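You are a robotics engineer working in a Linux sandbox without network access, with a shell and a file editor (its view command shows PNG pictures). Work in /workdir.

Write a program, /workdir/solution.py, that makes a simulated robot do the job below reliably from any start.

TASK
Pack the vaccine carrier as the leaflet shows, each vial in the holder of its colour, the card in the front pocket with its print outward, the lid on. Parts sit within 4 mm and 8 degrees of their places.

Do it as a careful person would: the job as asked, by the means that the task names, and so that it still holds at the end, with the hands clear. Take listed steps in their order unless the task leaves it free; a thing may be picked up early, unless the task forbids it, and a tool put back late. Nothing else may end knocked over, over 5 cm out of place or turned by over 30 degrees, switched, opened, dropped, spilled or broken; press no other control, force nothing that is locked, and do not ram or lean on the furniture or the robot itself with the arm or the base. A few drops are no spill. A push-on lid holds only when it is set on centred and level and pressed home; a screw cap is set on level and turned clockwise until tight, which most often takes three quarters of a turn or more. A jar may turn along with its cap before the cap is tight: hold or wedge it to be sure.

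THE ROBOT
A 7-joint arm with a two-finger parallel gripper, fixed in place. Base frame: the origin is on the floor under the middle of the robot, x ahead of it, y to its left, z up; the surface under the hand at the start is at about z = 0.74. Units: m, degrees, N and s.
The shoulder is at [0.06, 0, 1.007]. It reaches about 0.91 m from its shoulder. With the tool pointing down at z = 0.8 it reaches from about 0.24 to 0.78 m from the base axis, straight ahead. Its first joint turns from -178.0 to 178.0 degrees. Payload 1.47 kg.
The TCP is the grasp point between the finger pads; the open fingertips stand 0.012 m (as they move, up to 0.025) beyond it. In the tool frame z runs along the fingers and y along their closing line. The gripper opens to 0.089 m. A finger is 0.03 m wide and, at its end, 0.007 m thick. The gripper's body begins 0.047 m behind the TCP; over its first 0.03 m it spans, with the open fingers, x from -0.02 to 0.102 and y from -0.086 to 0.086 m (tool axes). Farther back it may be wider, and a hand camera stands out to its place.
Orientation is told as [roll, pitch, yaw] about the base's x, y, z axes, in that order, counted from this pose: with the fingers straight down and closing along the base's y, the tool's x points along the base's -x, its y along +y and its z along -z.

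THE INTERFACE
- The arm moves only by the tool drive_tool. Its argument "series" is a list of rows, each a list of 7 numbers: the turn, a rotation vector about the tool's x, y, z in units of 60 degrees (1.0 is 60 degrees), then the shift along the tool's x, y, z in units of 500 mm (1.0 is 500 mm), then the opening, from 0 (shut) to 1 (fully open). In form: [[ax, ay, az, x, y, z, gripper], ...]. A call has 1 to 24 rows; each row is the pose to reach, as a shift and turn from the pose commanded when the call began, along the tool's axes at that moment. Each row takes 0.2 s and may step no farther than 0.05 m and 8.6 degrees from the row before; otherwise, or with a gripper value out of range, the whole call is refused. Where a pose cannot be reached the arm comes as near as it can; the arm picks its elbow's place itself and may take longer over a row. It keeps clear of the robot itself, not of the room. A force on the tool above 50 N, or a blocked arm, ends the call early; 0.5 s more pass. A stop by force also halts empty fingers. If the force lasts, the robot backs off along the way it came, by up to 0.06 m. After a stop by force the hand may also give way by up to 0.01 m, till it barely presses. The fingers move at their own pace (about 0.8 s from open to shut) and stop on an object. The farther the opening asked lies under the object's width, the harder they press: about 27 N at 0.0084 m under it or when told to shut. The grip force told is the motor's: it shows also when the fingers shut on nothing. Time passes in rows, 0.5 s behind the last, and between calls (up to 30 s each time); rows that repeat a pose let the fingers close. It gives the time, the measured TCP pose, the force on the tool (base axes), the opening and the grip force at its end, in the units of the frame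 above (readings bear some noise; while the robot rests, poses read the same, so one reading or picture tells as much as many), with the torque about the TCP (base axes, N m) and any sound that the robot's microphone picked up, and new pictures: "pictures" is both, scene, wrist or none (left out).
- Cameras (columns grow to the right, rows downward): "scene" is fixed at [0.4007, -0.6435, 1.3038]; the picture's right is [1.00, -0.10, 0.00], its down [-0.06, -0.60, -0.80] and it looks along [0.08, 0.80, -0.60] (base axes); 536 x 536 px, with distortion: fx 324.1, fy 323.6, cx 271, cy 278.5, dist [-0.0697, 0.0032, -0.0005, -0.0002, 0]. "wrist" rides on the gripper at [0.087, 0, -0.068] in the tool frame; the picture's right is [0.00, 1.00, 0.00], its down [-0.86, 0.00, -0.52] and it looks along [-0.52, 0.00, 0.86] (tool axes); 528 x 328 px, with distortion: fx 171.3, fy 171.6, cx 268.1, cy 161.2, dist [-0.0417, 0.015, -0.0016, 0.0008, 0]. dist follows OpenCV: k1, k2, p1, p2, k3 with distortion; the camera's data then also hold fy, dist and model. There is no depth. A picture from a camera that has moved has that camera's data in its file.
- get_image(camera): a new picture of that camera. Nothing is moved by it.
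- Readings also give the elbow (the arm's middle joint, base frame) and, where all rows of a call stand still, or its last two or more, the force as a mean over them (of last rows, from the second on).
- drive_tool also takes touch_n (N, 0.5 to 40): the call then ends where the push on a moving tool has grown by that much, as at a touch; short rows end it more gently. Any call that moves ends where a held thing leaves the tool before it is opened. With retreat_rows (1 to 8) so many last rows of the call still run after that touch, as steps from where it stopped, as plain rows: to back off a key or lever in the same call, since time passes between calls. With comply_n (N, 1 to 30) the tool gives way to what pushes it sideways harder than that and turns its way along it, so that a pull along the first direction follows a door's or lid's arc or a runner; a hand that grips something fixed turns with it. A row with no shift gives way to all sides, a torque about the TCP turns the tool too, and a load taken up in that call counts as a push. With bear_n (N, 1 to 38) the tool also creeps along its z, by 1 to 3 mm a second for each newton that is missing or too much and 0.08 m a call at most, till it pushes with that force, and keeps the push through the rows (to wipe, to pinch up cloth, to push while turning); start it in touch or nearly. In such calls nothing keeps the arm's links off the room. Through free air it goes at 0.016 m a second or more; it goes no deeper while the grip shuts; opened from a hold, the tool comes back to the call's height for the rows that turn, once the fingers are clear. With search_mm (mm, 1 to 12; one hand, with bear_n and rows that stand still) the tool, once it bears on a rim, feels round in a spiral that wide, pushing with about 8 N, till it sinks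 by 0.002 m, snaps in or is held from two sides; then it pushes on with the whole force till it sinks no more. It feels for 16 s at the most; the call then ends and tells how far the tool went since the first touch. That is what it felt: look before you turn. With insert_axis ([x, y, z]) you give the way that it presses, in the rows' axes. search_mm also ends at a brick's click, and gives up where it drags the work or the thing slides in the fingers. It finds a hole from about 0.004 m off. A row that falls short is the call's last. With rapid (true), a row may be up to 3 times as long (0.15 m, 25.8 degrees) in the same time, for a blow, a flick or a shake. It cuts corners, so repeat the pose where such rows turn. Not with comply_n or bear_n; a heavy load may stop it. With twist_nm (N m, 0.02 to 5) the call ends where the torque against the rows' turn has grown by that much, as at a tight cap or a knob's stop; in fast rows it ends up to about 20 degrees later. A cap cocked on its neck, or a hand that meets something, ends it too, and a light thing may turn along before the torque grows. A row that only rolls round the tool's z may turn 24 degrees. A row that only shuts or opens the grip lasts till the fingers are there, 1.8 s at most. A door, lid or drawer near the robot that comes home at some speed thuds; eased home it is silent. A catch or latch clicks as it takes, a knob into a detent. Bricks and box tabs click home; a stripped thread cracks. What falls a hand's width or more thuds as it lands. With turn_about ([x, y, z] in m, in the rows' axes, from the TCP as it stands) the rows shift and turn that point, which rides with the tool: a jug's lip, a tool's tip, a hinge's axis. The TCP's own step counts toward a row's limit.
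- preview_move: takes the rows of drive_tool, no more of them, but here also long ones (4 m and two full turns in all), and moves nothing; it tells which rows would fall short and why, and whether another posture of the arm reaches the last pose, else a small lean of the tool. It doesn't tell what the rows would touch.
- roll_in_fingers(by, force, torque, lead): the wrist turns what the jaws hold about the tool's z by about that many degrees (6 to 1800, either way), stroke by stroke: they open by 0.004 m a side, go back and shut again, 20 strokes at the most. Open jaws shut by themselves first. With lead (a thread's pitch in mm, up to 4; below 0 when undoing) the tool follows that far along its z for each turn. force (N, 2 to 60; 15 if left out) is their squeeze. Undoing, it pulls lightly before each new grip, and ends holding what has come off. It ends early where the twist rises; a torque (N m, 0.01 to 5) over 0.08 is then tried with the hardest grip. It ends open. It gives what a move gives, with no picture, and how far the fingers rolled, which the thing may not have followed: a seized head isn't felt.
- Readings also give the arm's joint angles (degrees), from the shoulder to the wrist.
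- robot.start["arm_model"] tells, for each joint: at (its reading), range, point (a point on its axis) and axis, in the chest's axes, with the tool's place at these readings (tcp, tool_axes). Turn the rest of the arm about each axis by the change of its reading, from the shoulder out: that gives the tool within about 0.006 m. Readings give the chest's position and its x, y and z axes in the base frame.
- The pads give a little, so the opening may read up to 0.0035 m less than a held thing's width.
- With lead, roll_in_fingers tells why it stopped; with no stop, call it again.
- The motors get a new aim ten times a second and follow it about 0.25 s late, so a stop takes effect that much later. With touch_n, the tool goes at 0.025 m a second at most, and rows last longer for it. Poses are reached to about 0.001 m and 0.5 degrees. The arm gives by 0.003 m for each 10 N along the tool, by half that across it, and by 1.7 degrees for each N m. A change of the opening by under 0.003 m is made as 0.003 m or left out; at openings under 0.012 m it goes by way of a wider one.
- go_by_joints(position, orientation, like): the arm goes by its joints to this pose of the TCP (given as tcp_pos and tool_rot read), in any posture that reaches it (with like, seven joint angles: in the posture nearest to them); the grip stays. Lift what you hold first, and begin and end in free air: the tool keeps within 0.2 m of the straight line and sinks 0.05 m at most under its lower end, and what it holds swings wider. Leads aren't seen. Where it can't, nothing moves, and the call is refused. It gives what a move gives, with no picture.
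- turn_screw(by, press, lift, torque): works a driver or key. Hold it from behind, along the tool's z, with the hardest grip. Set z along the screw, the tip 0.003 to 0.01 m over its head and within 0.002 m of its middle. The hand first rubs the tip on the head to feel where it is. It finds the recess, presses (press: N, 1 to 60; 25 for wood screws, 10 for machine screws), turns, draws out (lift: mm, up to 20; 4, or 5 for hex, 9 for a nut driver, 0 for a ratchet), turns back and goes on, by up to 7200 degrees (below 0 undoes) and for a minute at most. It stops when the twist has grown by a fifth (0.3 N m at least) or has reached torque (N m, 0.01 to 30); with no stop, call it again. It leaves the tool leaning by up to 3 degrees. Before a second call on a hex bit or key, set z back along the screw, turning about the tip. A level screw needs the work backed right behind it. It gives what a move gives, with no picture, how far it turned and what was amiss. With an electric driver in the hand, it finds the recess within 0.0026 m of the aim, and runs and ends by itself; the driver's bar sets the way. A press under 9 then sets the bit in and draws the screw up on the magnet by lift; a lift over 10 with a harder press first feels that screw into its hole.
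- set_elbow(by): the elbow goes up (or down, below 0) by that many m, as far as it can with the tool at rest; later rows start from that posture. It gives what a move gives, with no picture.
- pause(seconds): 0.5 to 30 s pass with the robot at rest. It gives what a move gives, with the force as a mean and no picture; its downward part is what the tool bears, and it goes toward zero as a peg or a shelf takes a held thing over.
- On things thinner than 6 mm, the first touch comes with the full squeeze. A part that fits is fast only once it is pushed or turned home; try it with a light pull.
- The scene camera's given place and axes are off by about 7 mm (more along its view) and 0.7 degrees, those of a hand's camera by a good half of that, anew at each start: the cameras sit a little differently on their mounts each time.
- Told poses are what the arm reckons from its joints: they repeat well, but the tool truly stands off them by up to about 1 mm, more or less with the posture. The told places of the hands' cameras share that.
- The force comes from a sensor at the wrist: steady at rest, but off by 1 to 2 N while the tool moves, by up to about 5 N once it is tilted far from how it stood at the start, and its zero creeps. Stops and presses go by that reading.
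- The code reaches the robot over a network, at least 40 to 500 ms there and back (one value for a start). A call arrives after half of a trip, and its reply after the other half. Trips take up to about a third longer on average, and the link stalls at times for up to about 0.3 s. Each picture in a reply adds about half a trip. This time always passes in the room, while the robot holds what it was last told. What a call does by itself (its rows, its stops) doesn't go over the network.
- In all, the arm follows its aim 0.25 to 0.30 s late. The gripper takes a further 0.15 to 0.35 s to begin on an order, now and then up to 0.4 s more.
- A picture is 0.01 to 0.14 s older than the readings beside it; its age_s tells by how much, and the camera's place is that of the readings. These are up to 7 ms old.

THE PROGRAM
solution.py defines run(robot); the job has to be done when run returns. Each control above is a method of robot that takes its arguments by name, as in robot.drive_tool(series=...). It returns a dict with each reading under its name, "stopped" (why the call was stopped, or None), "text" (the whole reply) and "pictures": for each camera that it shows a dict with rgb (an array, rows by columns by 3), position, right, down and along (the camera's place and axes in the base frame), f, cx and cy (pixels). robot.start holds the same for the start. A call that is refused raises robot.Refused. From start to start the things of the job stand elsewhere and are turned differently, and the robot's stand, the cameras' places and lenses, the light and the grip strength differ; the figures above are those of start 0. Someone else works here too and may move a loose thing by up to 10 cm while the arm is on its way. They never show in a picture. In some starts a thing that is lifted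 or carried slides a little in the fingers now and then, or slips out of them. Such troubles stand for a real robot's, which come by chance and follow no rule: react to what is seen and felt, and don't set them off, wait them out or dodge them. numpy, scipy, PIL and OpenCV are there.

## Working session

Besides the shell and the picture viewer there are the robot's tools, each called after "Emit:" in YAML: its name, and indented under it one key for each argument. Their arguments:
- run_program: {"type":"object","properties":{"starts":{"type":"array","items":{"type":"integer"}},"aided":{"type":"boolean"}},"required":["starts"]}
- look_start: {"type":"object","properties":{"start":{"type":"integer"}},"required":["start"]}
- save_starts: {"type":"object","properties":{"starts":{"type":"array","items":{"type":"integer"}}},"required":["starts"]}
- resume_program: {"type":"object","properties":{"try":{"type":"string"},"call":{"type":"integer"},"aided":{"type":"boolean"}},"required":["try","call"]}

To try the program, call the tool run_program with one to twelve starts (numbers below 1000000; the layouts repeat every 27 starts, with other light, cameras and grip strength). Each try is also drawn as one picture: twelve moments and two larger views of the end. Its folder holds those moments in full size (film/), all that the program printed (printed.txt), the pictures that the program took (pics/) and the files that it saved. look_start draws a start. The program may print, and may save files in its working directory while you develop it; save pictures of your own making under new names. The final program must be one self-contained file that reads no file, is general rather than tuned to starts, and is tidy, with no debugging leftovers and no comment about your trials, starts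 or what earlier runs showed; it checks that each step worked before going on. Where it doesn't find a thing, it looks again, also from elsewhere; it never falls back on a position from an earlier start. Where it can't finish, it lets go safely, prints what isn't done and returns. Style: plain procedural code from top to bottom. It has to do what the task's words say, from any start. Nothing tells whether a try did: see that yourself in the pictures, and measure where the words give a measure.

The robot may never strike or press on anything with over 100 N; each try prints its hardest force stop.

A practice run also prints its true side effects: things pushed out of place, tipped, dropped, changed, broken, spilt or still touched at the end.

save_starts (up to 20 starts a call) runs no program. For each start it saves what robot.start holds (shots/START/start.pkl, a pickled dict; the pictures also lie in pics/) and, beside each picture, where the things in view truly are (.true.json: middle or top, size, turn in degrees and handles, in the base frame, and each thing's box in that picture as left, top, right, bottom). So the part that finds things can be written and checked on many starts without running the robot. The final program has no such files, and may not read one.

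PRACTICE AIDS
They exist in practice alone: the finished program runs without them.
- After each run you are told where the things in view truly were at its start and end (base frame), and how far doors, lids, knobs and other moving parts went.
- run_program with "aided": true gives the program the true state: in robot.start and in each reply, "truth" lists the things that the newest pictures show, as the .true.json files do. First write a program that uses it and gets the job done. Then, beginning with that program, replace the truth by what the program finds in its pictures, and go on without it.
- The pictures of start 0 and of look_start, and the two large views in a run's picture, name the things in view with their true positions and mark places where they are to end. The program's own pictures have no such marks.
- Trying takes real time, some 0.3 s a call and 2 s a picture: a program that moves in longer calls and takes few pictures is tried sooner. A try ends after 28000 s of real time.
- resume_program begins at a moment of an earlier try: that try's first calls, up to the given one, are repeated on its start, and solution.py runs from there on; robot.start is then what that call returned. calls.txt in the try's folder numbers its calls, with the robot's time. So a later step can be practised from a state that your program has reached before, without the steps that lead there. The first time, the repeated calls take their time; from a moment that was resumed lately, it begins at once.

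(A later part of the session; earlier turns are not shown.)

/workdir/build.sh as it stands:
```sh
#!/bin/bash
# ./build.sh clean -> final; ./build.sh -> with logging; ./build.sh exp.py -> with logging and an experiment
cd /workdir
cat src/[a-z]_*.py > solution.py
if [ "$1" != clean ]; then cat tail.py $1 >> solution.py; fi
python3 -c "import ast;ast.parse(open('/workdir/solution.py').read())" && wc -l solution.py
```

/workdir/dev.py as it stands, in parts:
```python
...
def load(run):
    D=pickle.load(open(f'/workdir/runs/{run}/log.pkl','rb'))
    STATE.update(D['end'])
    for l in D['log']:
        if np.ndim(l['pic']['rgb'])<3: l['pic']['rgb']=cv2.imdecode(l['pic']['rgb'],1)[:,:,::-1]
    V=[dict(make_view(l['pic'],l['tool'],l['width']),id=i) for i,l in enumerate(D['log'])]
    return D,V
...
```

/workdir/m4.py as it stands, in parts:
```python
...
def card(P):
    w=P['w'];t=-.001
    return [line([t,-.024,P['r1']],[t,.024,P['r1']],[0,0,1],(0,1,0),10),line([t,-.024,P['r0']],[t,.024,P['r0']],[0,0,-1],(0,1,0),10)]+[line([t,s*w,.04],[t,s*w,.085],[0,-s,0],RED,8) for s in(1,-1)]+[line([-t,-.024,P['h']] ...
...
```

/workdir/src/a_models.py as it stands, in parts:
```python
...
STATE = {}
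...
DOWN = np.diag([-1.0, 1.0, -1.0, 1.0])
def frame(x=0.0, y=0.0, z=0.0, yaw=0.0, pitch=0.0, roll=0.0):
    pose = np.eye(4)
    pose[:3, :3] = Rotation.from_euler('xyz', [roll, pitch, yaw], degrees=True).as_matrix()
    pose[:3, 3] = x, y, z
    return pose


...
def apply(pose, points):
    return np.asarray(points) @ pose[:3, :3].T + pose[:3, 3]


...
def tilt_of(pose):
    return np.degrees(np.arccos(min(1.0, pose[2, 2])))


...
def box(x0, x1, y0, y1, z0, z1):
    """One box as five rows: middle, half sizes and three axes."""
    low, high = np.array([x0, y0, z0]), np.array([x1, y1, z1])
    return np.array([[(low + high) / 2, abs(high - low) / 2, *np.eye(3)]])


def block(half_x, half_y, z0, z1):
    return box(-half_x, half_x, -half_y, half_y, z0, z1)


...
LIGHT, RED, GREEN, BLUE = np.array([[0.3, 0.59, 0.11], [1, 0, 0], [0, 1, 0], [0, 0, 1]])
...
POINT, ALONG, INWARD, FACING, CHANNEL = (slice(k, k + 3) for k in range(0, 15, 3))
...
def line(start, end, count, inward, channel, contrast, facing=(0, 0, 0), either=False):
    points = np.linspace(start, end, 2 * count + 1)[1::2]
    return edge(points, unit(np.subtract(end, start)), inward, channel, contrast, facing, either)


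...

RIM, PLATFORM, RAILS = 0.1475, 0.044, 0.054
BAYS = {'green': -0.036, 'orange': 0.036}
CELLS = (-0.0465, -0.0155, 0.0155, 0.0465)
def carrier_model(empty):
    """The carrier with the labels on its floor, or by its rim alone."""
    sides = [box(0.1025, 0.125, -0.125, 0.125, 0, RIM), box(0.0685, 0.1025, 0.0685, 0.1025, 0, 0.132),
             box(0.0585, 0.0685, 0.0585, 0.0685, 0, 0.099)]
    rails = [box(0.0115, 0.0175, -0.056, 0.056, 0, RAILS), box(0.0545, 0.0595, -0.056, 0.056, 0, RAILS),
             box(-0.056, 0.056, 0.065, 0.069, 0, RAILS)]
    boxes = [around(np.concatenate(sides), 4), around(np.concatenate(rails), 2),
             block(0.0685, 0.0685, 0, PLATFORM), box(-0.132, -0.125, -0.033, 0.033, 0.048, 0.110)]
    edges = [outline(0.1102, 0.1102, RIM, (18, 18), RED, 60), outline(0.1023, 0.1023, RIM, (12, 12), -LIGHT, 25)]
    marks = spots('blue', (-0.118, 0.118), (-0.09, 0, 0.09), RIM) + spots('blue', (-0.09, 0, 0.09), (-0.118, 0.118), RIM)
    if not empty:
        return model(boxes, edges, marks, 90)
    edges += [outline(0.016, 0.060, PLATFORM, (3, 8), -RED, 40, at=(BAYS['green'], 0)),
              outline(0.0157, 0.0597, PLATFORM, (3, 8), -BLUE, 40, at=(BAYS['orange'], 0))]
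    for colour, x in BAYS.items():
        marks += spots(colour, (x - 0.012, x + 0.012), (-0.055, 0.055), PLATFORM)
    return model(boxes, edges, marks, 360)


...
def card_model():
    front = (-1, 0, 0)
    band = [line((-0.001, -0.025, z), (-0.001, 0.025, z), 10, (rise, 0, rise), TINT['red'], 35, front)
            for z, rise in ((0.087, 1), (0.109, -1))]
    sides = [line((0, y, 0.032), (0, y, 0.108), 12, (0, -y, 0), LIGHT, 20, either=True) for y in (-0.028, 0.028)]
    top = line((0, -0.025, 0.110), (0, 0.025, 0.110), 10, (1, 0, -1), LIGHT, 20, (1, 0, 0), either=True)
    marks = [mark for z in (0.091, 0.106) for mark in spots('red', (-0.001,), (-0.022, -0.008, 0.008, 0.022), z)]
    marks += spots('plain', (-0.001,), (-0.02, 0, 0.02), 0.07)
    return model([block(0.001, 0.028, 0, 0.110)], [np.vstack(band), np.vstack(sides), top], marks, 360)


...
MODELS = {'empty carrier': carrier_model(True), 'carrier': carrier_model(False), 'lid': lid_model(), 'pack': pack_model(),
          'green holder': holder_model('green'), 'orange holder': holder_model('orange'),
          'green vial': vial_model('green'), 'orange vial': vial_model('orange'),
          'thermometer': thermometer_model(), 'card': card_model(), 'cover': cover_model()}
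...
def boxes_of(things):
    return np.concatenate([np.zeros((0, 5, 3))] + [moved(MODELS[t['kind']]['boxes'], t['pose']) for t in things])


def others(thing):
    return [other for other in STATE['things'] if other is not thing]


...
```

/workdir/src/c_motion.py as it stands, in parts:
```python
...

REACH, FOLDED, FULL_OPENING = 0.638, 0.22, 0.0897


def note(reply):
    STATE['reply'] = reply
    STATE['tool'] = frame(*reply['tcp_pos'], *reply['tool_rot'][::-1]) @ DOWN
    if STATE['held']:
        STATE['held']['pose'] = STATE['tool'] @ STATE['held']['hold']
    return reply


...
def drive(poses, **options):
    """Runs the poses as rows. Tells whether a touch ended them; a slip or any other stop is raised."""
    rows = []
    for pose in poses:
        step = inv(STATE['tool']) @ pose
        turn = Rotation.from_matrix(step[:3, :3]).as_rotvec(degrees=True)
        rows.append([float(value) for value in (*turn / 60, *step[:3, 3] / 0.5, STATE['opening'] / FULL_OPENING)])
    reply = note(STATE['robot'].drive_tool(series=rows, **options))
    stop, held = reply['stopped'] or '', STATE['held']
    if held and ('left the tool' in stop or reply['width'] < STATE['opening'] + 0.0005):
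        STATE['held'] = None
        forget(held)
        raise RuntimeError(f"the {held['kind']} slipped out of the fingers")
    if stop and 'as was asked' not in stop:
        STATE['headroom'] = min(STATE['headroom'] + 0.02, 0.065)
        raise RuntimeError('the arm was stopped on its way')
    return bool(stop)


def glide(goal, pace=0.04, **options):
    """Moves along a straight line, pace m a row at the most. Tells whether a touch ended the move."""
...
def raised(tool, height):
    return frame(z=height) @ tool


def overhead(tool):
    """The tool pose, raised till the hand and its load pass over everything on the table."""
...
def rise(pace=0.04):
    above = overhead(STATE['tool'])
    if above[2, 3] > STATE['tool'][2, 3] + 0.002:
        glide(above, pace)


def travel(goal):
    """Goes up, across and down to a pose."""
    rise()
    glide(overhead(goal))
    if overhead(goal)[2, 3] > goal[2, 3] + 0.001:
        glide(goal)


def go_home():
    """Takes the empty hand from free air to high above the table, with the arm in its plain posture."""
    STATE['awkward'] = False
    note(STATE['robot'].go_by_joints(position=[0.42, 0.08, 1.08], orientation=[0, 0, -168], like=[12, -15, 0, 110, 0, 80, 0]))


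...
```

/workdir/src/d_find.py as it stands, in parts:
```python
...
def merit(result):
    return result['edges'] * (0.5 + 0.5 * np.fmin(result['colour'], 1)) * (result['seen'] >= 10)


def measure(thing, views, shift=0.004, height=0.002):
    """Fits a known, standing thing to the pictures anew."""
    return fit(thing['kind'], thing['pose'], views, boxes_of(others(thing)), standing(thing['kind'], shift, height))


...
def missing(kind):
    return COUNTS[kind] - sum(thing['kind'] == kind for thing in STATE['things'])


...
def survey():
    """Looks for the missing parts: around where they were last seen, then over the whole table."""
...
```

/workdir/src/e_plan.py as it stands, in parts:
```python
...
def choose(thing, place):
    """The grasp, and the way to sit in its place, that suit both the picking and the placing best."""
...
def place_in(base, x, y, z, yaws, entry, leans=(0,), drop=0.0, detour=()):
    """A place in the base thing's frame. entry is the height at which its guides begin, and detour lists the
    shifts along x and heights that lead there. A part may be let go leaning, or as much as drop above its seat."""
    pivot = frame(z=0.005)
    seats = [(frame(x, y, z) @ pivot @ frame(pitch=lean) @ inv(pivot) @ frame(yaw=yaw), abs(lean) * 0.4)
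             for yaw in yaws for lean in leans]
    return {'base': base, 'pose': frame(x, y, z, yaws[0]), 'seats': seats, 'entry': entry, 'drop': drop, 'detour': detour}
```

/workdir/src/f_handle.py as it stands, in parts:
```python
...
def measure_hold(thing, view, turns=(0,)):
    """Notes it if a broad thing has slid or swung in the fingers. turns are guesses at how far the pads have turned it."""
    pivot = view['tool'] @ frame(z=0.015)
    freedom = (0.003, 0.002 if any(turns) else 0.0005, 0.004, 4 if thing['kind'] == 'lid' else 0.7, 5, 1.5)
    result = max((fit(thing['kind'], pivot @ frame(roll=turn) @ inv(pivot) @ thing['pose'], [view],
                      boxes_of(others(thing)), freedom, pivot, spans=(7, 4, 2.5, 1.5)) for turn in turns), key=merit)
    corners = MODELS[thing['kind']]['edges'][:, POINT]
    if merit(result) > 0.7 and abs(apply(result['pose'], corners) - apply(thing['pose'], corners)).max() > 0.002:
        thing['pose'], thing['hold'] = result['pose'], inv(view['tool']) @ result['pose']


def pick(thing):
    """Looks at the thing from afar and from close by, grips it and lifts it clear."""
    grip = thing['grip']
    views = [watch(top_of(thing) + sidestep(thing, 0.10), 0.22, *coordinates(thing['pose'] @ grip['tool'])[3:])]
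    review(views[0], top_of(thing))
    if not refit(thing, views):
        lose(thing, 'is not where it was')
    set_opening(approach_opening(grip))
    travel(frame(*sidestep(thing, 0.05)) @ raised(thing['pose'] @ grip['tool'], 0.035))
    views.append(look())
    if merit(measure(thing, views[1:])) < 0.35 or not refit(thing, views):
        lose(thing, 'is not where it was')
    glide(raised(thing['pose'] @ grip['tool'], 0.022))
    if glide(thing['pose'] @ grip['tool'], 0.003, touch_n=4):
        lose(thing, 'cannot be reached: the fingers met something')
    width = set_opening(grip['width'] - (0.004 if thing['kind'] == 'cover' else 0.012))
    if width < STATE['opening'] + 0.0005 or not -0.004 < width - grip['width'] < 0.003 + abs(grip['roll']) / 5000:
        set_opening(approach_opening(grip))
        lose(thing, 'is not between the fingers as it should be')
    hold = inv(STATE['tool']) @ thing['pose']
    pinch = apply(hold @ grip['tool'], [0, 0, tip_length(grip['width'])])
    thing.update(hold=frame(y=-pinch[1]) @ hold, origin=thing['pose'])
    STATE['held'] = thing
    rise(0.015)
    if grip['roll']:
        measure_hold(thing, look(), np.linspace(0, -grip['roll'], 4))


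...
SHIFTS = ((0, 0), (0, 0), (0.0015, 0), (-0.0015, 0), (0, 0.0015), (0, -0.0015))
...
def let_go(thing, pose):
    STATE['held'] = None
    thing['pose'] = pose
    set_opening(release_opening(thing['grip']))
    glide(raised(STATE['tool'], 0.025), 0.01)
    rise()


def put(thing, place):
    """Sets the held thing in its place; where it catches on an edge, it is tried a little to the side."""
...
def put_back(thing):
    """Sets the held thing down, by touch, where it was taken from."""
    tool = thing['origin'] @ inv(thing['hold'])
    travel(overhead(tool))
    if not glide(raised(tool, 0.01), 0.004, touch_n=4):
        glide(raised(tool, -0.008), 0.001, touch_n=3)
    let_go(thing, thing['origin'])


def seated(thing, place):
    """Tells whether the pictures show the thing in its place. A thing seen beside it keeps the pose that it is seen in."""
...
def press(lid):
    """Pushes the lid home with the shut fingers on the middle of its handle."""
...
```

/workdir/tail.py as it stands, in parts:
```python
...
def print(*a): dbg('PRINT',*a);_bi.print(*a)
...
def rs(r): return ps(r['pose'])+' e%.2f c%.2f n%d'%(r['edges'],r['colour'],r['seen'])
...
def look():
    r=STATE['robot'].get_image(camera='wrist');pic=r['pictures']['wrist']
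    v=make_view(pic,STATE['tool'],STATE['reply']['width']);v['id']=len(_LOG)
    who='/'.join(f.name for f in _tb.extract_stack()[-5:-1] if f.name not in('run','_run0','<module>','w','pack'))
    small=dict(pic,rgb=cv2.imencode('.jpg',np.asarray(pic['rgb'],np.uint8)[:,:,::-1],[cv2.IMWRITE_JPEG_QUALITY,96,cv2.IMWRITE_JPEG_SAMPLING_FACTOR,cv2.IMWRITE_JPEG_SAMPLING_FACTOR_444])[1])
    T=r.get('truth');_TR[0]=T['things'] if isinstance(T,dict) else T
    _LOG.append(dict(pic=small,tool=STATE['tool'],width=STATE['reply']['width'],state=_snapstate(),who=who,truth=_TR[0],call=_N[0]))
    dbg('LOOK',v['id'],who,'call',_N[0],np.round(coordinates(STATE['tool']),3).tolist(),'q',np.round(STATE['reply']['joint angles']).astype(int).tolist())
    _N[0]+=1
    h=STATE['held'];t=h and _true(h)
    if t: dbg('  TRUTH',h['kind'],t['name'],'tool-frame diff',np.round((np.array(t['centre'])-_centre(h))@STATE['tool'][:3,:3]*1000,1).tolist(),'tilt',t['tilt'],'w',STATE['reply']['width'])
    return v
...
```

```bash
cd /workdir && python3 - <<'E'
import re
def sub(f,a,b):
    s=open(f).read();assert s.count(a)==1,(f,a,s.count(a));open(f,'w').write(s.replace(a,b))
f='src/a_models.py'
sub(f,"""    sides = [line((0, y, 0.032), (0, y, 0.108), 12, (0, -y, 0), LIGHT, 20, either=True) for y in (-0.028, 0.028)]
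""","""    sides = [line((x, y, 0.032), (x, y, 0.108), 12, (0, -y, 0), LIGHT, 20, (x, 0, 0), either=True)
             for x in (-0.001, 0.001) for y in (-0.0275, 0.0275)]
""")
sub(f,"block(0.001, 0.028, 0, 0.110)","block(0.001, 0.0275, 0, 0.110)")
sub(f,"box(0.0585, 0.0685, 0.0585, 0.0685, 0, 0.099)","box(0.0585, 0.0685, 0.0585, 0.0685, 0, POSTS)")
sub(f,"RIM, PLATFORM, RAILS = 0.1475, 0.044, 0.054","RIM, POSTS, RAILS, PLATFORM = 0.1475, 0.100, 0.054, 0.044")
f='src/c_motion.py'
sub(f,"reply['width'] < STATE['opening'] + 0.0005","reply['width'] < STATE['opening'] + 0.0003")
f='src/f_handle.py'
sub(f,"if width < STATE['opening'] + 0.0005 or","if width < STATE['opening'] + 0.0003 or")
sub(f,'''    pivot = view['tool'] @ frame(z=0.015)
    freedom = (0.003, 0.002 if any(turns) else 0.0005, 0.004, 4 if thing['kind'] == 'lid' else 0.7, 5, 1.5)
    result = max((fit(thing['kind'], pivot @ frame(roll=turn) @ inv(pivot) @ thing['pose'], [view],
                      boxes_of(others(thing)), freedom, pivot, spans=(7, 4, 2.5, 1.5)) for turn in turns), key=merit)
    corners = MODELS[thing['kind']]['edges'][:, POINT]
    if merit(result) > 0.7 and abs(apply(result['pose'], corners) - apply(thing['pose'], corners)).max() > 0.002:
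        thing['pose'], thing['hold'] = result['pose'], inv(view['tool']) @ result['pose']
''','''    kind, pivot = thing['kind'], view['tool'] @ frame(z=0.015)
    squash = np.eye(4)
    if kind == 'cover':  # The foam narrows as a whole, as much as its tab does between the pads.
        squash[:3, :3] -= (1 - STATE['reply']['width'] / thing['grip']['width']) * np.outer(*[thing['grip']['tool'][:3, 1]] * 2)
    freedom = (0.003, 0.002 if any(turns) else 0.0005, 0.004, 4 if kind == 'lid' else 0.7, 5, 1.5)
    result = max((fit(kind, pivot @ frame(roll=turn) @ inv(pivot) @ thing['pose'] @ squash, [view],
                      boxes_of(others(thing)), freedom, pivot, spans=(7, 4, 2.5, 1.5)) for turn in turns), key=merit)
    pose, corners = result['pose'] @ inv(squash), MODELS[kind]['edges'][:, POINT]
    if merit(result) > 0.7 and abs(apply(pose, corners) - apply(thing['pose'], corners)).max() > 0.002:
        thing['pose'], thing['hold'] = pose, inv(view['tool']) @ pose
''')
sub(f,'''    tool = thing['origin'] @ inv(thing['hold'])
    travel(overhead(tool))
    if not glide(raised(tool, 0.01), 0.004, touch_n=4):
        glide(raised(tool, -0.008), 0.001, touch_n=3)
    let_go(thing, thing['origin'])
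''','''    for x, y in SHIFTS:
        tool = thing['origin'] @ frame(x / 2, y / 2) @ inv(thing['hold'])
        travel(overhead(tool))
        if not glide(raised(tool, 0.01), 0.004, touch_n=4):
            glide(raised(tool, -0.008), 0.001, touch_n=3)
        if STATE['tool'][2, 3] < tool[2, 3] + 0.01:
            break
    let_go(thing, thing['origin'])
''')
f='src/e_plan.py'
sub(f,"""    \"\"\"A place in the base thing's frame. entry""","""    \"\"\"A place in the frame of a thing of the base kind. entry""")
E
cat > src/z_run.py <<'E'
# ---------------------------------------------------------------- the job

ATTEMPTS = 7
PACK_SLOTS = ((-0.0855, 0, 0), (0, -0.0855, 90), (0, 0.0855, 90), (0.0855, 0, 0))


def leaflet_steps():
    """What goes where, in the leaflet's order. The lid comes down a little to the back, clear of the card."""
    steps = [(colour + ' holder', place_in('carrier', BAYS[colour], 0, PLATFORM, (0, 180), RAILS, range(-6, 7)))
             for colour in ('orange', 'green')]
    steps += [(colour + ' vial', place_in(colour + ' holder', 0, y, 0.004, range(0, 360, 30), PLATFORM + 0.028))
              for colour in ('orange', 'green') for y in CELLS]
    steps += [('thermometer', place_in('carrier', 0, 0, PLATFORM, (0, 180), RAILS))]
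    steps += [('pack', place_in('carrier', x, y, 0.020, (yaw, yaw + 180), RIM)) for x, y, yaw in PACK_SLOTS]
    return steps + [
        ('cover', place_in('carrier', 0, 0, POSTS, (0, 180), 0.132, drop=0.003)),
        ('card', place_in('carrier', -0.1285, 0, 0.053, (0,), RIM, leans=(-1,), drop=0.002)),
        ('lid', place_in('carrier', 0, 0, RIM - 0.009, (0, 180), RIM, detour=((0.004, RIM + 0.0035), (0.0005, RIM + 0.0035))))]


def loose(kind):
    return [thing for thing in STATE['things'] if thing['kind'] == kind and not thing['packed']]


def fallen_in(kind, place):
    """The part, if it was lost right above its place and is now seen in it."""
    wanted = place['base']['pose'] @ place['pose']
    if missing(kind) and any(norm(point[:2] - wanted[:2, 3]) < 0.01 for point in STATE['last places']):
        thing = {'kind': kind, 'pose': wanted, 'packed': False}
        STATE['things'].append(thing)
        if seated(thing, place):
            return thing
    return None


def next_part(kind, place):
    """The nearest loose part of the kind that the hand can take to the place."""
    if STATE['last places'] or not loose(kind):
        survey()
    for thing in sorted(loose(kind), key=lambda thing: thing['pose'][0 if kind == 'pack' else 1, 3]):
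        thing['grip'] = choose(thing, place)
        if thing['grip']:
            return thing
    raise RuntimeError(f'there is no room to grip the {kind}' if loose(kind) else f'no {kind} is to be seen')


def pack(kind, place):
    """Puts one part of the kind in its place and checks that it is there."""
    place = dict(place, base=next(thing for thing in STATE['things'] if thing['kind'] == place['base']))
    thing = fallen_in(kind, place)
    if not thing:
        thing = next_part(kind, place)
        pick(thing)
        put(thing, place)
    there = seated(thing, place)
    if there and kind == 'lid':
        press(thing)
        there = seated(thing, place)
    if not there:
        raise RuntimeError(f'the {kind} is not seen in its place')
    thing['packed'] = True


def free_hand():
    """Gets the hand empty and clear of everything."""
    if STATE['held']:
        put_back(STATE['held'])
    rise()
    if STATE['awkward']:
        go_home()


def persist(step, *arguments):
    """Runs a step, starting over with a free hand after each setback. Tells whether it worked."""
    for _ in range(ATTEMPTS):
        try:
            free_hand()
            step(*arguments)
            return True
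        except (RuntimeError, STATE['robot'].Refused) as setback:
            print(f'Setback: {setback}.')
    return False


def begin(robot):
    STATE.update(robot=robot, things=[], held=None, mount=np.eye(4), table=0.74, opening=FULL_OPENING, headroom=0.025,
                 awkward=True, shoulder=np.add(robot.start['chest position'], robot.start['arm_model']['point'][1]))
    STATE['last places'] = []
    note(robot.start)
    STATE['camera'] = apply(inv(STATE['tool']), robot.start['pictures']['wrist']['position'])


def run(robot):
    begin(robot)
    steps = leaflet_steps()
    if persist(find_carrier) and persist(survey):
        while steps and persist(pack, *steps[0]):
            steps.pop(0)
    persist(travel, frame(*HOME) @ DOWN)
    print('Not done: ' + ', '.join(kind for kind, _ in steps) + '.' if steps else 'The carrier is packed.')
E
python3 - <<'E'
def sub(f,a,b):
    s=open(f).read();assert s.count(a)==1,(f,a,s.count(a));open(f,'w').write(s.replace(a,b))
f='/workdir/src/c_motion.py'
sub(f,"REACH, FOLDED, FULL_OPENING = 0.638, 0.22, 0.0897\n","REACH, FOLDED, FULL_OPENING = 0.638, 0.22, 0.0897\nHOME, PLAIN_POSTURE = (0.42, 0.08, 1.08, -168), [12, -15, 0, 110, 0, 80, 0]\n")
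sub(f,"""    STATE['awkward'] = False
    note(STATE['robot'].go_by_joints(position=[0.42, 0.08, 1.08], orientation=[0, 0, -168], like=[12, -15, 0, 110, 0, 80, 0]))
""","""    STATE['awkward'] = False
    note(STATE['robot'].go_by_joints(position=list(HOME[:3]), orientation=[0, 0, HOME[3]], like=PLAIN_POSTURE))
""")
E
sed -i "s/'_run0','<module>','w','pack')/'_run0','<module>','w','pack','persist')/" tail.py
./build.sh
cat > t8.py <<'E'
from dev import *
D,V=load('015_start4')
for i in 12,13,14,15,23,34,37:
    STATE.update(D['log'][i]['state']);STATE['reply']={'width':D['log'][i]['width']}
    t=STATE['held'];p0=t['pose'].copy()
    f0=fit
    def fit(*a,**k):
        r=f0(*a,**k);print(i,'e%.2f n%d'%(r['edges'],r['seen']),np.round((r['pose']-p0)[:3,3]*1000,1));return r
    measure_hold(t,V[i])
    t['pose']=raised(p0,.005);measure_hold(t,V[i]);print('  ->',np.round((t['pose']-p0)[:3,3]*1000,1),tilt_of(t['pose']))
    fit=f0
for run in '014_start4','014_start3':
    D,V=load(run);STATE.update(D['log'][14]['state']);t=[t for t in STATE['things'] if t['kind']=='card'][0]
    for v in [6,7],[14],[15],[14,15]: print(run,v,rs(measure(t,[V[i] for i in v])))
E
python3 t8.py
```

```text
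1187 solution.py
  -> [-0.   0.5  0.1] 0.6267941370105952
  -> [-0.1  0.1  0.4] 0.5871479549699815
  -> [-0.   0.5  0.2] 0.6664859603653771
  -> [-0.2 -0.2 -0.4] 0.22474134339426668
  -> [-0.1  0.4 -0.1] 0.5362919274922773
  -> [-0.1 -0.1 -0.3] 0.5669585777110179
  -> [-0.2 -0.5 -0.4] 0.7138106104410891
014_start4 [6, 7] (0.4148 -0.2640 0.7431 y-0.3 t0.0) e0.90 c0.50 n78
014_start4 [14] (0.4157 -0.2637 0.7438 y0.5 t0.0) e0.89 c0.88 n44
014_start4 [15] (0.4158 -0.2637 0.7441 y0.2 t0.0) e0.89 c1.00 n44
014_start4 [14, 15] (0.4159 -0.2636 0.7437 y0.2 t0.0) e0.90 c0.94 n88
014_start3 [6, 7] (0.5676 -0.3221 0.7419 y-0.4 t0.0) e0.88 c0.62 n78
014_start3 [14] (0.5683 -0.3223 0.7423 y0.6 t0.0) e0.82 c0.88 n44
014_start3 [15] (0.5681 -0.3218 0.7426 y0.7 t0.0) e0.84 c0.88 n44
014_start3 [14, 15] (0.5678 -0.3225 0.7434 y0.5 t0.0) e0.84 c0.88 n88
```

Emit:
run_program:
  starts: [5,6,8,9,10,21]
  aided: true

```text
start 5: the program ran to its end; ended at 964 s after 494 calls; force stops 0; side effects: none; picture: runs/016_start5/film.png
truly, at the start (base frame, m): vaccine carrier middle [0.655, 0.05, 0.814], turned -90.0 degrees; coolant pack middle [0.522, -0.185, 0.799], turned -90.0 degrees; coolant pack middle [0.584, -0.185, 0.799], turned -90.0 degrees; coolant pack middle [0.646, -0.185, 0.799], turned -90.0 degrees; coolant pack middle [0.708, -0.185, 0.799], turned -90.0 degrees; green vial holder middle [0.541, 0.457, 0.758], turned -94.0 degrees; green-capped vial middle [0.49, 0.513, 0.767], turned -124.0 degrees; green-capped vial middle [0.482, 0.403, 0.767], turned -99.0 degrees; green-capped vial middle [0.48, 0.366, 0.767], turned -74.0 degrees; green-capped vial middle [0.474, 0.292, 0.767], turned -49.0 degrees; orange vial holder middle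 [0.53, 0.302, 0.758], turned -94.0 degrees; orange-capped vial middle [0.487, 0.476, 0.767], turned -124.0 degrees; orange-capped vial middle [0.485, 0.439, 0.767], turned -99.0 degrees; orange-capped vial middle [0.477, 0.329, 0.767], turned -74.0 degrees; orange-capped vial middle [0.472, 0.255, 0.767], turned -49.0 degrees; carrier thermometer middle [0.448, -0.068, 0.765], turned -85.0 degrees
truly, at the end (base frame, m): vaccine carrier middle [0.655, 0.05, 0.814], turned -90.0 degrees; record card middle [0.53, 0.05, 0.848], turned -90.0 degrees; carrier lid middle [0.658, 0.051, 0.911], turned -90.0 degrees
Setback: the lid is not where it was.
The carrier is packed.
END cpu 14 time 964.3 calls 495 pics 96

start 6: the program ran to its end; ended at 986 s after 471 calls; force stops 0; side effects: none; picture: runs/016_start6/film.png
truly, at the start (base frame, m): vaccine carrier middle [0.607, 0.241, 0.814], turned -91.0 degrees; coolant pack middle [0.472, 0.015, 0.799], turned -90.0 degrees; coolant pack middle [0.534, 0.015, 0.799], turned -90.0 degrees; coolant pack middle [0.596, 0.015, 0.799], turned -90.0 degrees; coolant pack middle [0.658, 0.015, 0.799], turned -90.0 degrees; green vial holder middle [0.482, 0.638, 0.758], turned -90.0 degrees; green-capped vial middle [0.427, 0.69, 0.767], turned -120.0 degrees; green-capped vial middle [0.427, 0.579, 0.767], turned -95.0 degrees; green-capped vial middle [0.427, 0.542, 0.767], turned -70.0 degrees; green-capped vial middle [0.427, 0.468, 0.767], turned -45.0 degrees; orange vial holder middle [0.482, 0.482, 0.758], turned -90.0 degrees; orange-capped vial middle [0.427, 0.653, 0.767], turned -120.0 degrees; orange-capped vial middle [0.427, 0.616, 0.767], turned -95.0 degrees; orange-capped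 vial middle [0.427, 0.505, 0.767], turned -70.0 degrees; orange-capped vial middle [0.427, 0.431, 0.767], turned -45.0 degrees; carrier thermometer middle [0.524, -0.107, 0.769], turned 77.0 degrees
truly, at the end (base frame, m): vaccine carrier middle [0.607, 0.241, 0.814], turned -91.0 degrees; record card middle [0.482, 0.244, 0.848], turned -91.0 degrees; carrier lid middle [0.61, 0.241, 0.911], turned -91.0 degrees; coolant tray middle [0.565, -0.065, 0.757], turned -90.0 degrees
The carrier is packed.
END cpu 12 time 985.5 calls 472 pics 92

start 8: the program ran to its end; ended at 1207 s after 578 calls; force stops 0; side effects: none; picture: runs/016_start8/film.png
truly, at the start (base frame, m): vaccine carrier middle [0.672, 0.04, 0.814], turned -91.0 degrees; coolant pack middle [0.522, -0.185, 0.799], turned -90.0 degrees; coolant pack middle [0.584, -0.185, 0.799], turned -90.0 degrees; coolant pack middle [0.646, -0.185, 0.799], turned -90.0 degrees; coolant pack middle [0.708, -0.185, 0.799], turned -90.0 degrees; green vial holder middle [0.54, 0.459, 0.758], turned -94.0 degrees; green-capped vial middle [0.489, 0.514, 0.767], turned -124.0 degrees; green-capped vial middle [0.481, 0.404, 0.767], turned -99.0 degrees; green-capped vial middle [0.478, 0.367, 0.767], turned -74.0 degrees; green-capped vial middle [0.473, 0.293, 0.767], turned -49.0 degrees; orange vial holder middle [0.529, 0.303, 0.758], turned -94.0 degrees; orange-capped vial middle [0.486, 0.478, 0.767], turned -124.0 degrees; orange-capped vial middle [0.483, 0.441, 0.767], turned -99.0 degrees; orange-capped vial middle [0.476, 0.33, 0.767], turned -74.0 degrees; orange-capped vial middle [0.47, 0.256, 0.767], turned -49.0 degrees; carrier thermometer middle [0.563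, -0.305, 0.769], turned -90.0 degrees
truly, at the end (base frame, m): vaccine carrier middle [0.672, 0.04, 0.814], turned -91.0 degrees; record card middle [0.548, 0.041, 0.848], turned -91.0 degrees; carrier lid middle [0.675, 0.039, 0.911], turned -91.0 degrees
Setback: the pack does not go into its place.
Setback: the card slipped out of the fingers.
Setback: the lid slipped out of the fingers.
The carrier is packed.
END cpu 14 time 1207.1 calls 579 pics 109

start 9: the program ran to its end; ended at 1037 s after 514 calls; force stops 0; side effects: foam cover is still touched; picture: runs/016_start9/film.png
truly, at the start (base frame, m): vaccine carrier middle [0.678, 0.049, 0.814], turned -87.0 degrees; coolant pack middle [0.572, -0.185, 0.799], turned -90.0 degrees; coolant pack middle [0.634, -0.185, 0.799], turned -90.0 degrees; coolant pack middle [0.696, -0.185, 0.799], turned -90.0 degrees; coolant pack middle [0.758, -0.185, 0.799], turned -90.0 degrees; green vial holder middle [0.584, 0.437, 0.758], turned -92.0 degrees; green-capped vial middle [0.531, 0.491, 0.767], turned -122.0 degrees; green-capped vial middle [0.527, 0.38, 0.767], turned -97.0 degrees; green-capped vial middle [0.526, 0.343, 0.767], turned -72.0 degrees; green-capped vial middle [0.523, 0.269, 0.767], turned -47.0 degrees; orange vial holder middle [0.579, 0.281, 0.758], turned -92.0 degrees; orange-capped vial middle [0.53, 0.454, 0.767], turned -122.0 degrees; orange-capped vial middle [0.529, 0.417, 0.767], turned -97.0 degrees; orange-capped vial middle [0.525, 0.306, 0.767], turned -72.0 degrees; orange-capped vial middle [0.522, 0.232, 0.767], turned -47.0 degrees; carrier thermometer middle [0.613, -0.305, 0.769], turned -90.0 degrees
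truly, at the end (base frame, m): vaccine carrier middle [0.678, 0.049, 0.814], turned -87.0 degrees; coolant pack middle [0.596, 0.045, 0.815], turned -87.0 degrees; coolant pack middle [0.678, 0.134, 0.815], turned 3.0 degrees; coolant pack middle [0.767, 0.052, 0.815], turned -88.0 degrees; green-capped vial middle [0.646, 0.062, 0.812], turned 139.0 degrees; orange vial holder middle [0.716, 0.049, 0.799], turned -87.0 degrees; orange-capped vial middle [0.714, 0.095, 0.812], turned 151.0 degrees; orange-capped vial middle [0.716, 0.065, 0.812], turned -97.0 degrees; orange-capped vial middle [0.717, 0.035, 0.812], turned 111.0 degrees; carrier thermometer middle [0.682, 0.048, 0.81], turned -87.0 degrees; foam cover middle [0.418, 0.081, 1.055], turned -78.0 degrees; record card middle [0.565, -0.365, 0.799], turned -90.0 degrees; carrier lid middle [0.764, 0.342, 0.773], turned -90.0 degrees
Setback: the arm was stopped on its way.
Setback: the cover is not where it was.
Setback: no cover is to be seen.
Setback: no cover is to be seen.
Setback: no cover is to be seen.
Setback: no cover is to be seen.
Setback: there is no room to grip the cover.
Not done: cover, card, lid.
END cpu 37 time 1036.9 calls 515 pics 129

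start 10: the program ran to its end; ended at 1484 s after 769 calls; force stops 0; side effects: none; picture: runs/016_start10/film.png
truly, at the start (base frame, m): vaccine carrier middle [0.644, 0.189, 0.814], turned -90.0 degrees; coolant pack middle [0.522, -0.035, 0.799], turned -90.0 degrees; coolant pack middle [0.584, -0.035, 0.799], turned -90.0 degrees; coolant pack middle [0.646, -0.035, 0.799], turned -90.0 degrees; coolant pack middle [0.708, -0.035, 0.799], turned -90.0 degrees; green vial holder middle [0.542, 0.571, 0.758], turned -90.0 degrees; green-capped vial middle [0.487, 0.623, 0.767], turned -120.0 degrees; green-capped vial middle [0.487, 0.512, 0.767], turned -95.0 degrees; green-capped vial middle [0.486, 0.475, 0.767], turned -70.0 degrees; green-capped vial middle [0.486, 0.401, 0.767], turned -45.0 degrees; orange vial holder middle [0.541, 0.415, 0.758], turned -90.0 degrees; orange-capped vial middle [0.487, 0.586, 0.767], turned -120.0 degrees; orange-capped vial middle [0.487, 0.549, 0.767], turned -95.0 degrees; orange-capped vial middle [0.486, 0.438, 0.767], turned -70.0 degrees; orange-capped vial middle [0.485, 0.364, 0.767], turned -45.0 degrees; carrier thermometer middle [0.511, -0.135, 0.769], turned 170.0 degrees
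truly, at the end (base frame, m): vaccine carrier middle [0.638, 0.191, 0.814], turned -90.0 degrees; coolant pack middle [0.557, 0.19, 0.815], turned -90.0 degrees; coolant pack middle [0.644, 0.105, 0.815], turned -180.0 degrees; coolant pack middle [0.643, 0.276, 0.815], turned 0.0 degrees; coolant pack middle [0.729, 0.19, 0.815], turned -90.0 degrees; green vial holder middle [0.607, 0.19, 0.799], turned -90.0 degrees; foam cover middle [0.649, 0.19, 0.857], turned 90.0 degrees; record card middle [0.514, 0.19, 0.848], turned -89.0 degrees; carrier lid middle [0.67, 0.493, 0.78], turned -88.0 degrees; coolant tray middle [0.615, -0.115, 0.757], turned -90.0 degrees
Setback: the lid does not go into its place.
Setback: the lid does not go into its place.
Setback: the lid does not go into its place.
Setback: the lid is no longer where it was.
Setback: the lid is not where it was.
Setback: the lid is not where it was.
Setback: the lid is not where it was.
Not done: lid.
END cpu 17 time 1483.4 calls 770 pics 128

start 21: the program ran to its end; ended at 1260 s after 736 calls; force stops 0; side effects: none; picture: runs/016_start21/film.png
truly, at the start (base frame, m): vaccine carrier middle [0.597, 0.099, 0.814], turned -93.0 degrees; coolant pack middle [0.522, -0.135, 0.799], turned -90.0 degrees; coolant pack middle [0.584, -0.135, 0.799], turned -90.0 degrees; coolant pack middle [0.646, -0.135, 0.799], turned -90.0 degrees; coolant pack middle [0.708, -0.135, 0.799], turned -90.0 degrees; green vial holder middle [0.532, 0.488, 0.758], turned -90.0 degrees; green-capped vial middle [0.477, 0.54, 0.767], turned -120.0 degrees; green-capped vial middle [0.477, 0.429, 0.767], turned -95.0 degrees; green-capped vial middle [0.477, 0.392, 0.767], turned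 -70.0 degrees; green-capped vial middle [0.477, 0.318, 0.767], turned -45.0 degrees; orange vial holder middle [0.532, 0.332, 0.758], turned -90.0 degrees; orange-capped vial middle [0.477, 0.503, 0.767], turned -120.0 degrees; orange-capped vial middle [0.477, 0.466, 0.767], turned -95.0 degrees; orange-capped vial middle [0.477, 0.355, 0.767], turned -70.0 degrees; orange-capped vial middle [0.477, 0.281, 0.767], turned -45.0 degrees; carrier thermometer middle [0.563, -0.255, 0.769], turned -90.0 degrees
truly, at the end (base frame, m): vaccine carrier middle [0.597, 0.099, 0.814], turned -93.0 degrees; record card middle [0.472, 0.107, 0.848], turned -93.0 degrees; carrier lid middle [0.599, 0.098, 0.911], turned -93.0 degrees
Setback: the pack slipped out of the fingers.
Setback: the lid does not go into its place.
Setback: the lid does not go into its place.
The carrier is packed.
END cpu 17 time 1260.1 calls 737 pics 126
```

```bash
cd /workdir && n=$(grep -n "PLAN cover" runs/016_start9/dbg.txt | head -1 | cut -d: -f1); sed -n "$((n-3)),$((n+32))p" runs/016_start9/dbg.txt | cut -c1-230
```

```text
  fit track_carrier carrier [77] (0.6812 0.0488 0.7399 y2.8 t0.0) e0.97 c1.00 n58 d [0.3, 0.1, 0.0] [0.0, 0.0, -0.0]
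  fit seated pack [77] (0.7655 0.0546 0.7563 y1.6 t1.3) e0.92 c1.00 n26 d [-1.0, 1.8, -3.6] [1.2, -0.6, -1.2]
SEATED pack True true-wanted [0.4, -0.9, 0.1] tilt 0
PLAN cover effort 2.5 [0.713, -0.345, 0.784, 180.049, 15.0, 0.0] [0.676, 0.049, 0.88, 182.761, 15.0, 0.0]
LOOK 78 pick/watch call 391 [0.653, -0.345, 0.907, 179.9, 15.0, -0.1] q [-46, 38, 19, 80, -4, 51, -30]
  fit refit cover [78] (0.7193 -0.3451 0.7429 y0.2 t0.0) e0.95 c1.00 n80 d [0.9, 0.1, -1.2] [0.0, 0.0, 0.1]
LOOK 79 pick call 396 [0.714, -0.346, 0.818, 180.4, 15.2, 0.0] q [-39, 56, 16, 63, -7, 49, -28]
  fit pick cover [79] (0.7200 -0.3450 0.7442 y-0.0 t0.0) e0.75 c1.00 n69 d [0.7, 0.1, 1.3] [0.0, 0.0, -0.2]
  fit refit cover [78, 79] (0.7195 -0.3451 0.7439 y0.2 t0.0) e0.85 c1.00 n149 d [0.1, -0.0, 1.0] [0.0, 0.0, -0.0]
  drive 398 {'touch_n': 4} t 770.2 stop  err 0.0007 [0.7147, -0.3453, 0.7838] F [1.8, 1.3, -0.7] w 0.0728 
  drive 399 {} t 772.8 stop stopped in row 3: the held thing left the tool; the commande err 0.0010 [0.7138, -0.3454, 0.7835] F [1.5, 1.4, -0.8] w 0.0588 
PRINT Setback: the arm was stopped on its way.
PLAN cover effort 2.5 [0.714, -0.345, 0.784, 180.163, 15.0, 0.0] [0.676, 0.049, 0.88, 182.761, 15.0, 0.0]
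LOOK 80 pick/watch call 403 [0.654, -0.345, 0.908, 179.9, 15.2, 0.3] q [-44, 37, 16, 80, -2, 51, -31]
  fit review cover [80] (0.7223 -0.3472 0.7444 y-0.1 t0.0) e0.25 c1.00 n80 d [2.8, -2.1, 0.6] [0.0, 0.0, -0.3]
  fit refit cover [80] (0.7223 -0.3472 0.7444 y-0.1 t0.0) e0.25 c1.00 n80 d [2.8, -2.1, 0.6] [0.0, 0.0, -0.3]
PRINT Setback: the cover is not where it was.
LOOK 81 next_part/survey/views_from/watch call 407 [0.648, -0.308, 0.946, 152.2, 19.9, -0.2] q [-35, 25, 8, 94, -5, 41, 3]
LOOK 82 next_part/survey/views_from/watch call 410 [0.61, -0.296, 0.957, 77.3, 10.3, 0.1] q [-20, 30, -6, 79, -8, 69, 80]
LOOK 83 next_part/survey/views_from/watch call 413 [0.629, -0.385, 0.957, 232.4, 9.9, 0.1] q [-46, 53, 22, 43, -8, 86, -85]
  search cover [81, 82, 83] 
LOOK 84 next_part/survey/views_from/watch call 416 [0.444, -0.267, 1.027, 85.7, 9.9, 0.2] q [-44, -6, 13, 115, -8, 67, 66]
LOOK 85 next_part/survey/views_from/watch call 418 [0.582, -0.218, 1.016, 157.4, 20.3, 0.0] q [-37, 3, 14, 113, -1, 44, 1]
LOOK 86 next_part/survey/views_from/watch call 420 [0.468, 0.37, 1.016, 222.2, 20.2, -0.1] q [-10, 0, 53, 116, 0, 44, 0]
LOOK 87 next_part/survey/views_from/watch call 422 [0.606, 0.28, 1.007, 207.2, 24.6, 0.2] q [-12, 13, 42, 107, -14, 39, 10]
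  search cover [85, 84] 
  search cover [87, 86] 
LOOK 88 next_part/survey/views_from/watch call 424 [0.605, -0.301, 0.984, 151.4, 35.2, 0.2] q [-46, 10, 17, 118, -8, 18, 5]
LOOK 89 next_part/survey/views_from/watch call 426 [0.455, -0.409, 1.029, 102.9, 4.8, 0.1] q [-49, 15, 5, 89, -4, 72, 34]
LOOK 90 next_part/survey/views_from/watch call 429 [0.466, -0.113, 1.028, 250.3, 10.1, 0.0] q [-37, -12, 14, 119, 14, 73, -97]
LOOK 91 next_part/survey/views_from/watch call 431 [0.48, 0.184, 1.026, 268.3, 9.8, -0.1] q [-17, -8, 34, 116, 15, 69, -76]
LOOK 92 next_part/survey/views_from/watch call 433 [0.508, 0.49, 1.006, 227.7, 25.2, 0.1] q [15, 24, 39, 94, -22, 43, 14]
  search cover [85, 88, 84, 90, 89] 
  search cover [87, 86, 91, 92] 
PRINT Setback: no cover is to be seen.
LOOK 93 next_part/survey/views_from/watch call 436 [0.445, -0.267, 1.026, 85.8, 9.7, -0.2] q [-32, -6, 1, 115, -9, 66, 67]
```

```bash
cd /workdir && n=$(grep -n "PLAN card" runs/016_start10/dbg.txt | head -1 | cut -d: -f1); sed -n "$((n)),$((n+52))p" runs/016_start10/dbg.txt | cut -c1-200
```

```text
PLAN card effort 2.6 [0.515, -0.214, 0.864, 89.666, 0.0, 0.0] [0.517, 0.19, 0.916, 89.639, 0.0, -1.0]
LOOK 83 pick/watch call 425 [0.416, -0.184, 0.997, 89.9, 0.0, 0.1] q [-73, -19, 41, 126, 13, 69, 51]
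  fit refit card [83] (0.5156 -0.2147 0.7437 y0.3 t0.0) e0.82 c1.00 n44 d [0.3, -0.3, 1.8] [0.0, 0.0, 0.6]
LOOK 84 pick call 429 [0.465, -0.214, 0.902, 90.4, 0.0, 0.2] q [-74, 4, 47, 125, -3, 52, 64]
  fit pick card [84] (0.5152 -0.2153 0.7444 y0.6 t0.0) e0.77 c1.00 n44 d [-0.4, -0.7, 0.7] [0.0, 0.0, 0.3]
  fit refit card [83, 84] (0.5154 -0.2148 0.7442 y0.4 t0.0) e0.80 c0.94 n88 d [-0.2, -0.1, 0.5] [0.0, 0.0, 0.1]
  drive 431 {'touch_n': 4} t 830.4 stop  err 0.0007 [0.5158, -0.215, 0.8661] F [-0.7, 0.0, 0.3] w 0.0196 
PICKED card 0.0016 22.8 [-0.7, -0.1, 0.1]
LOOK 85 put/line_up call 436 [0.516, 0.19, 1.024, 89.3, 0.0, -0.9] q [-49, 9, 76, 105, -10, 73, 120]
  fit track_carrier carrier [85] (0.6470 0.1892 0.7404 y-0.4 t0.0) e0.99 c0.90 n117 d [-0.5, -0.2, 0.0] [0.0, 0.0, 0.0]
  drive 439 {'touch_n': 3.5} t 849.6 stop  err 0.0005 [0.5168, 0.19, 0.9591] F [-0.6, 0.0, 0.2] w 0.0016 
  drive 440 {'touch_n': 3.5} t 853.1 stop  err 0.0002 [0.5167, 0.1899, 0.9235] F [0.0, -0.2, 0.0] w 0.0016 
  drive 441 {'touch_n': 3.5} t 855.6 stop  err 0.0009 [0.5167, 0.19, 0.9182] F [2.1, -0.1, 2.1] w 0.0016 
LOWERED card True (0, 0) depth 2.9 [2.1, -0.1, 2.1] (-0.1285 0.0002 0.0559 y-0.2 t0.9)
LOOK 86 seated/watch call 447 [0.436, 0.146, 0.991, 309.1, 9.8, 0.2] q [-66, 67, 115, 120, -49, 94, -66]
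  fit track_carrier carrier [86] (0.6474 0.1900 0.7404 y-0.3 t0.0) e0.99 c1.00 n85 d [0.3, 0.8, 0.0] [0.0, 0.0, 0.1]
  fit seated card [86] (0.5204 0.1904 0.7949 y-0.8 t0.5) e0.86 c1.00 n36 d [1.5, -0.2, 1.4] [-0.2, -0.5, -0.5]
SEATED card True 
PLAN lid effort 8.2 [0.714, 0.478, 0.808, 270.135, 30.0, 15.0] [0.641, 0.178, 0.946, 269.733, 30.0, 15.0]
LOOK 87 pick/watch call 450 [0.683, 0.394, 0.912, 270.0, 30.2, 15.0] q [-17, 72, 80, 79, -68, 50, -28]
  fit refit lid [87] (0.7205 0.4899 0.7401 y-179.9 t0.0) e1.00 c1.00 n81 d [-0.4, 0.2, -1.0] [0.0, 0.0, -0.0]
LOOK 88 pick call 455 [0.714, 0.478, 0.842, 270.2, 29.9, 15.1] q [5, 82, 73, 51, -68, 50, -35]
  fit pick lid [88] (0.7203 0.4896 0.7404 y-179.9 t0.0) e0.96 c1.00 n75 d [0.2, 0.3, 0.3] [0.0, 0.0, -0.1]
  fit refit lid [87, 88] (0.7204 0.4897 0.7407 y-179.9 t0.0) e0.96 c1.00 n156 d [0.0, 0.2, 0.5] [0.0, 0.0, -0.0]
  drive 457 {'touch_n': 4} t 888.4 stop  err 0.0004 [0.7143, 0.4775, 0.8075] F [0.1, -0.1, 0.6] w 0.0313 
LOOK 89 pick call 460 [0.709, 0.478, 0.996, 270.2, 29.8, 15.1] q [11, 71, 77, 39, -60, 65, -38]
  fit <genexpr> lid [89] (0.7139 0.4907 0.9273 y172.4 t1.0) e0.75 c1.00 n63 d [1.6, -1.1, -0.6] [0.1, 0.8, -7.7]
  fit <genexpr> lid [89] (0.7139 0.4907 0.9273 y172.4 t1.0) e0.76 c1.00 n62 d [6.1, -1.1, -0.5] [0.4, -3.5, -5.2]
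  fit <genexpr> lid [89] (0.7245 0.4892 0.9284 y172.5 t11.2) e0.30 c1.00 n69 d [-0.2, -0.2, -0.6] [1.1, 2.4, -2.6]
  fit <genexpr> lid [89] (0.7294 0.4879 0.9292 y172.2 t15.9) e0.33 c1.00 n69 d [-0.8, 0.4, -1.1] [1.9, 2.7, -0.3]
PICKED lid 0.0205 26.7 [-0.5, 0.1, -2.4]
LOOK 90 put/line_up call 464 [0.645, 0.176, 0.972, 276.8, 30.2, 13.7] q [-54, 72, 96, 100, -57, 62, -49]
  fit track_carrier carrier [90] (0.6474 0.1900 0.7404 y-0.3 t0.0) e0.00 cnan n0 d [0.0, 0.0, 0.0] [0.0, 0.0, -0.0]
  fit <genexpr> lid [90] (0.6552 0.1892 0.9023 y-177.3 t6.9) e0.40 c1.00 n60 d [-7.8, 0.5, -0.7] [0.6, 7.1, 3.0]
  drive 467 {'touch_n': 3.5} t 905.3 stop stopped in row 5: the force on the tool changed by as much a err 0.0052 [0.6482, 0.1764, 0.9651] F [-1.3, -0.2, -0.2] w 0.0189 
LOWERED lid False (0, 0) depth 17.6 [-1.3, -0.2, -0.2] (0.0029 0.0004 0.1561 y179.9 t0.3)
LOOK 91 put/line_up call 472 [0.645, 0.176, 0.97, 276.8, 30.5, 13.7] q [-54, 71, 95, 100, -56, 61, -50]
  fit track_carrier carrier [91] (0.6474 0.1900 0.7404 y-0.3 t0.0) e0.00 cnan n0 d [0.0, 0.0, 0.0] [0.0, 0.0, -0.0]
  fit <genexpr> lid [91] (0.6530 0.1905 0.9009 y179.7 t5.6) e0.46 c1.00 n56 d [-5.7, -0.2, -0.7] [-0.2, 5.9, 0.0]
  drive 475 {'touch_n': 3.5} t 915.3 stop stopped in row 6: the force on the tool changed by as much a err 0.0043 [0.648, 0.1762, 0.9642] F [-1.4, 0.3, -0.2] w 0.0189 
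LOWERED lid False (0, 0) depth 16.6 [-1.4, 0.3, -0.2] (0.0029 -0.0005 0.1551 y-179.7 t0.5)
LOOK 92 put/line_up call 480 [0.645, 0.176, 0.971, 276.8, 30.4, 13.9] q [-54, 71, 95, 100, -56, 61, -50]
  fit track_carrier carrier [92] (0.6474 0.1900 0.7404 y-0.3 t0.0) e0.00 cnan n0 d [0.0, 0.0, 0.0] [0.0, 0.0, -0.0]
  fit <genexpr> lid [92] (0.6544 0.1908 0.9001 y-177.4 t6.4) e0.37 c1.00 n62 d [-7.4, -0.2, -2.1] [0.7, 6.5, 3.0]
  drive 483 {'touch_n': 3.5} t 925.6 stop stopped in row 7: the force on the tool changed by as much a err 0.0025 [0.6511, 0.1756, 0.9624] F [-0.2, -0.2, 0.6] w 0.0191 
LOWERED lid False (0.0015, 0) depth 14.9 [-0.2, -0.2, 0.6] (0.0055 -0.0006 0.1534 y179.9 t0.5)
LOOK 93 put/line_up call 488 [0.645, 0.176, 0.971, 276.8, 30.4, 13.4] q [-54, 72, 95, 100, -56, 62, -50]
  fit track_carrier carrier [93] (0.6474 0.1900 0.7404 y-0.3 t0.0) e0.00 cnan n0 d [0.0, 0.0, 0.0] [0.0, 0.0, -0.0]
  fit <genexpr> lid [93] (0.6540 0.1902 0.8992 y-177.4 t6.0) e0.41 c1.00 n64 d [-7.6, 0.2, -3.1] [0.7, 6.5, 2.8]
  drive 491 {'touch_n': 3.5} t 936.3 stop  err 0.0005 [0.6471, 0.1759, 0.9597] F [0.1, 0.1, 1.9] w 0.0196 
  drive 492 {'touch_n': 3.5} t 937.8 stop  err 0.0007 [0.6438, 0.1768, 0.96] F [-0.2, -0.2, 1.1] w 0.0196 
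  drive 493 {'touch_n': 3.5} t 939.3 stop  err 0.0003 [0.6438, 0.1761, 0.9557] F [0.6, -0.6, 2.2] w 0.02 
  drive 494 {'touch_n': 3.5} t 940.9 stop stopped in row 5: the force on the tool changed by as much a err 0.0137 [0.6441, 0.1762, 0.9562] F [-0.9, 0.0, 0.5] w 0.0196 
```

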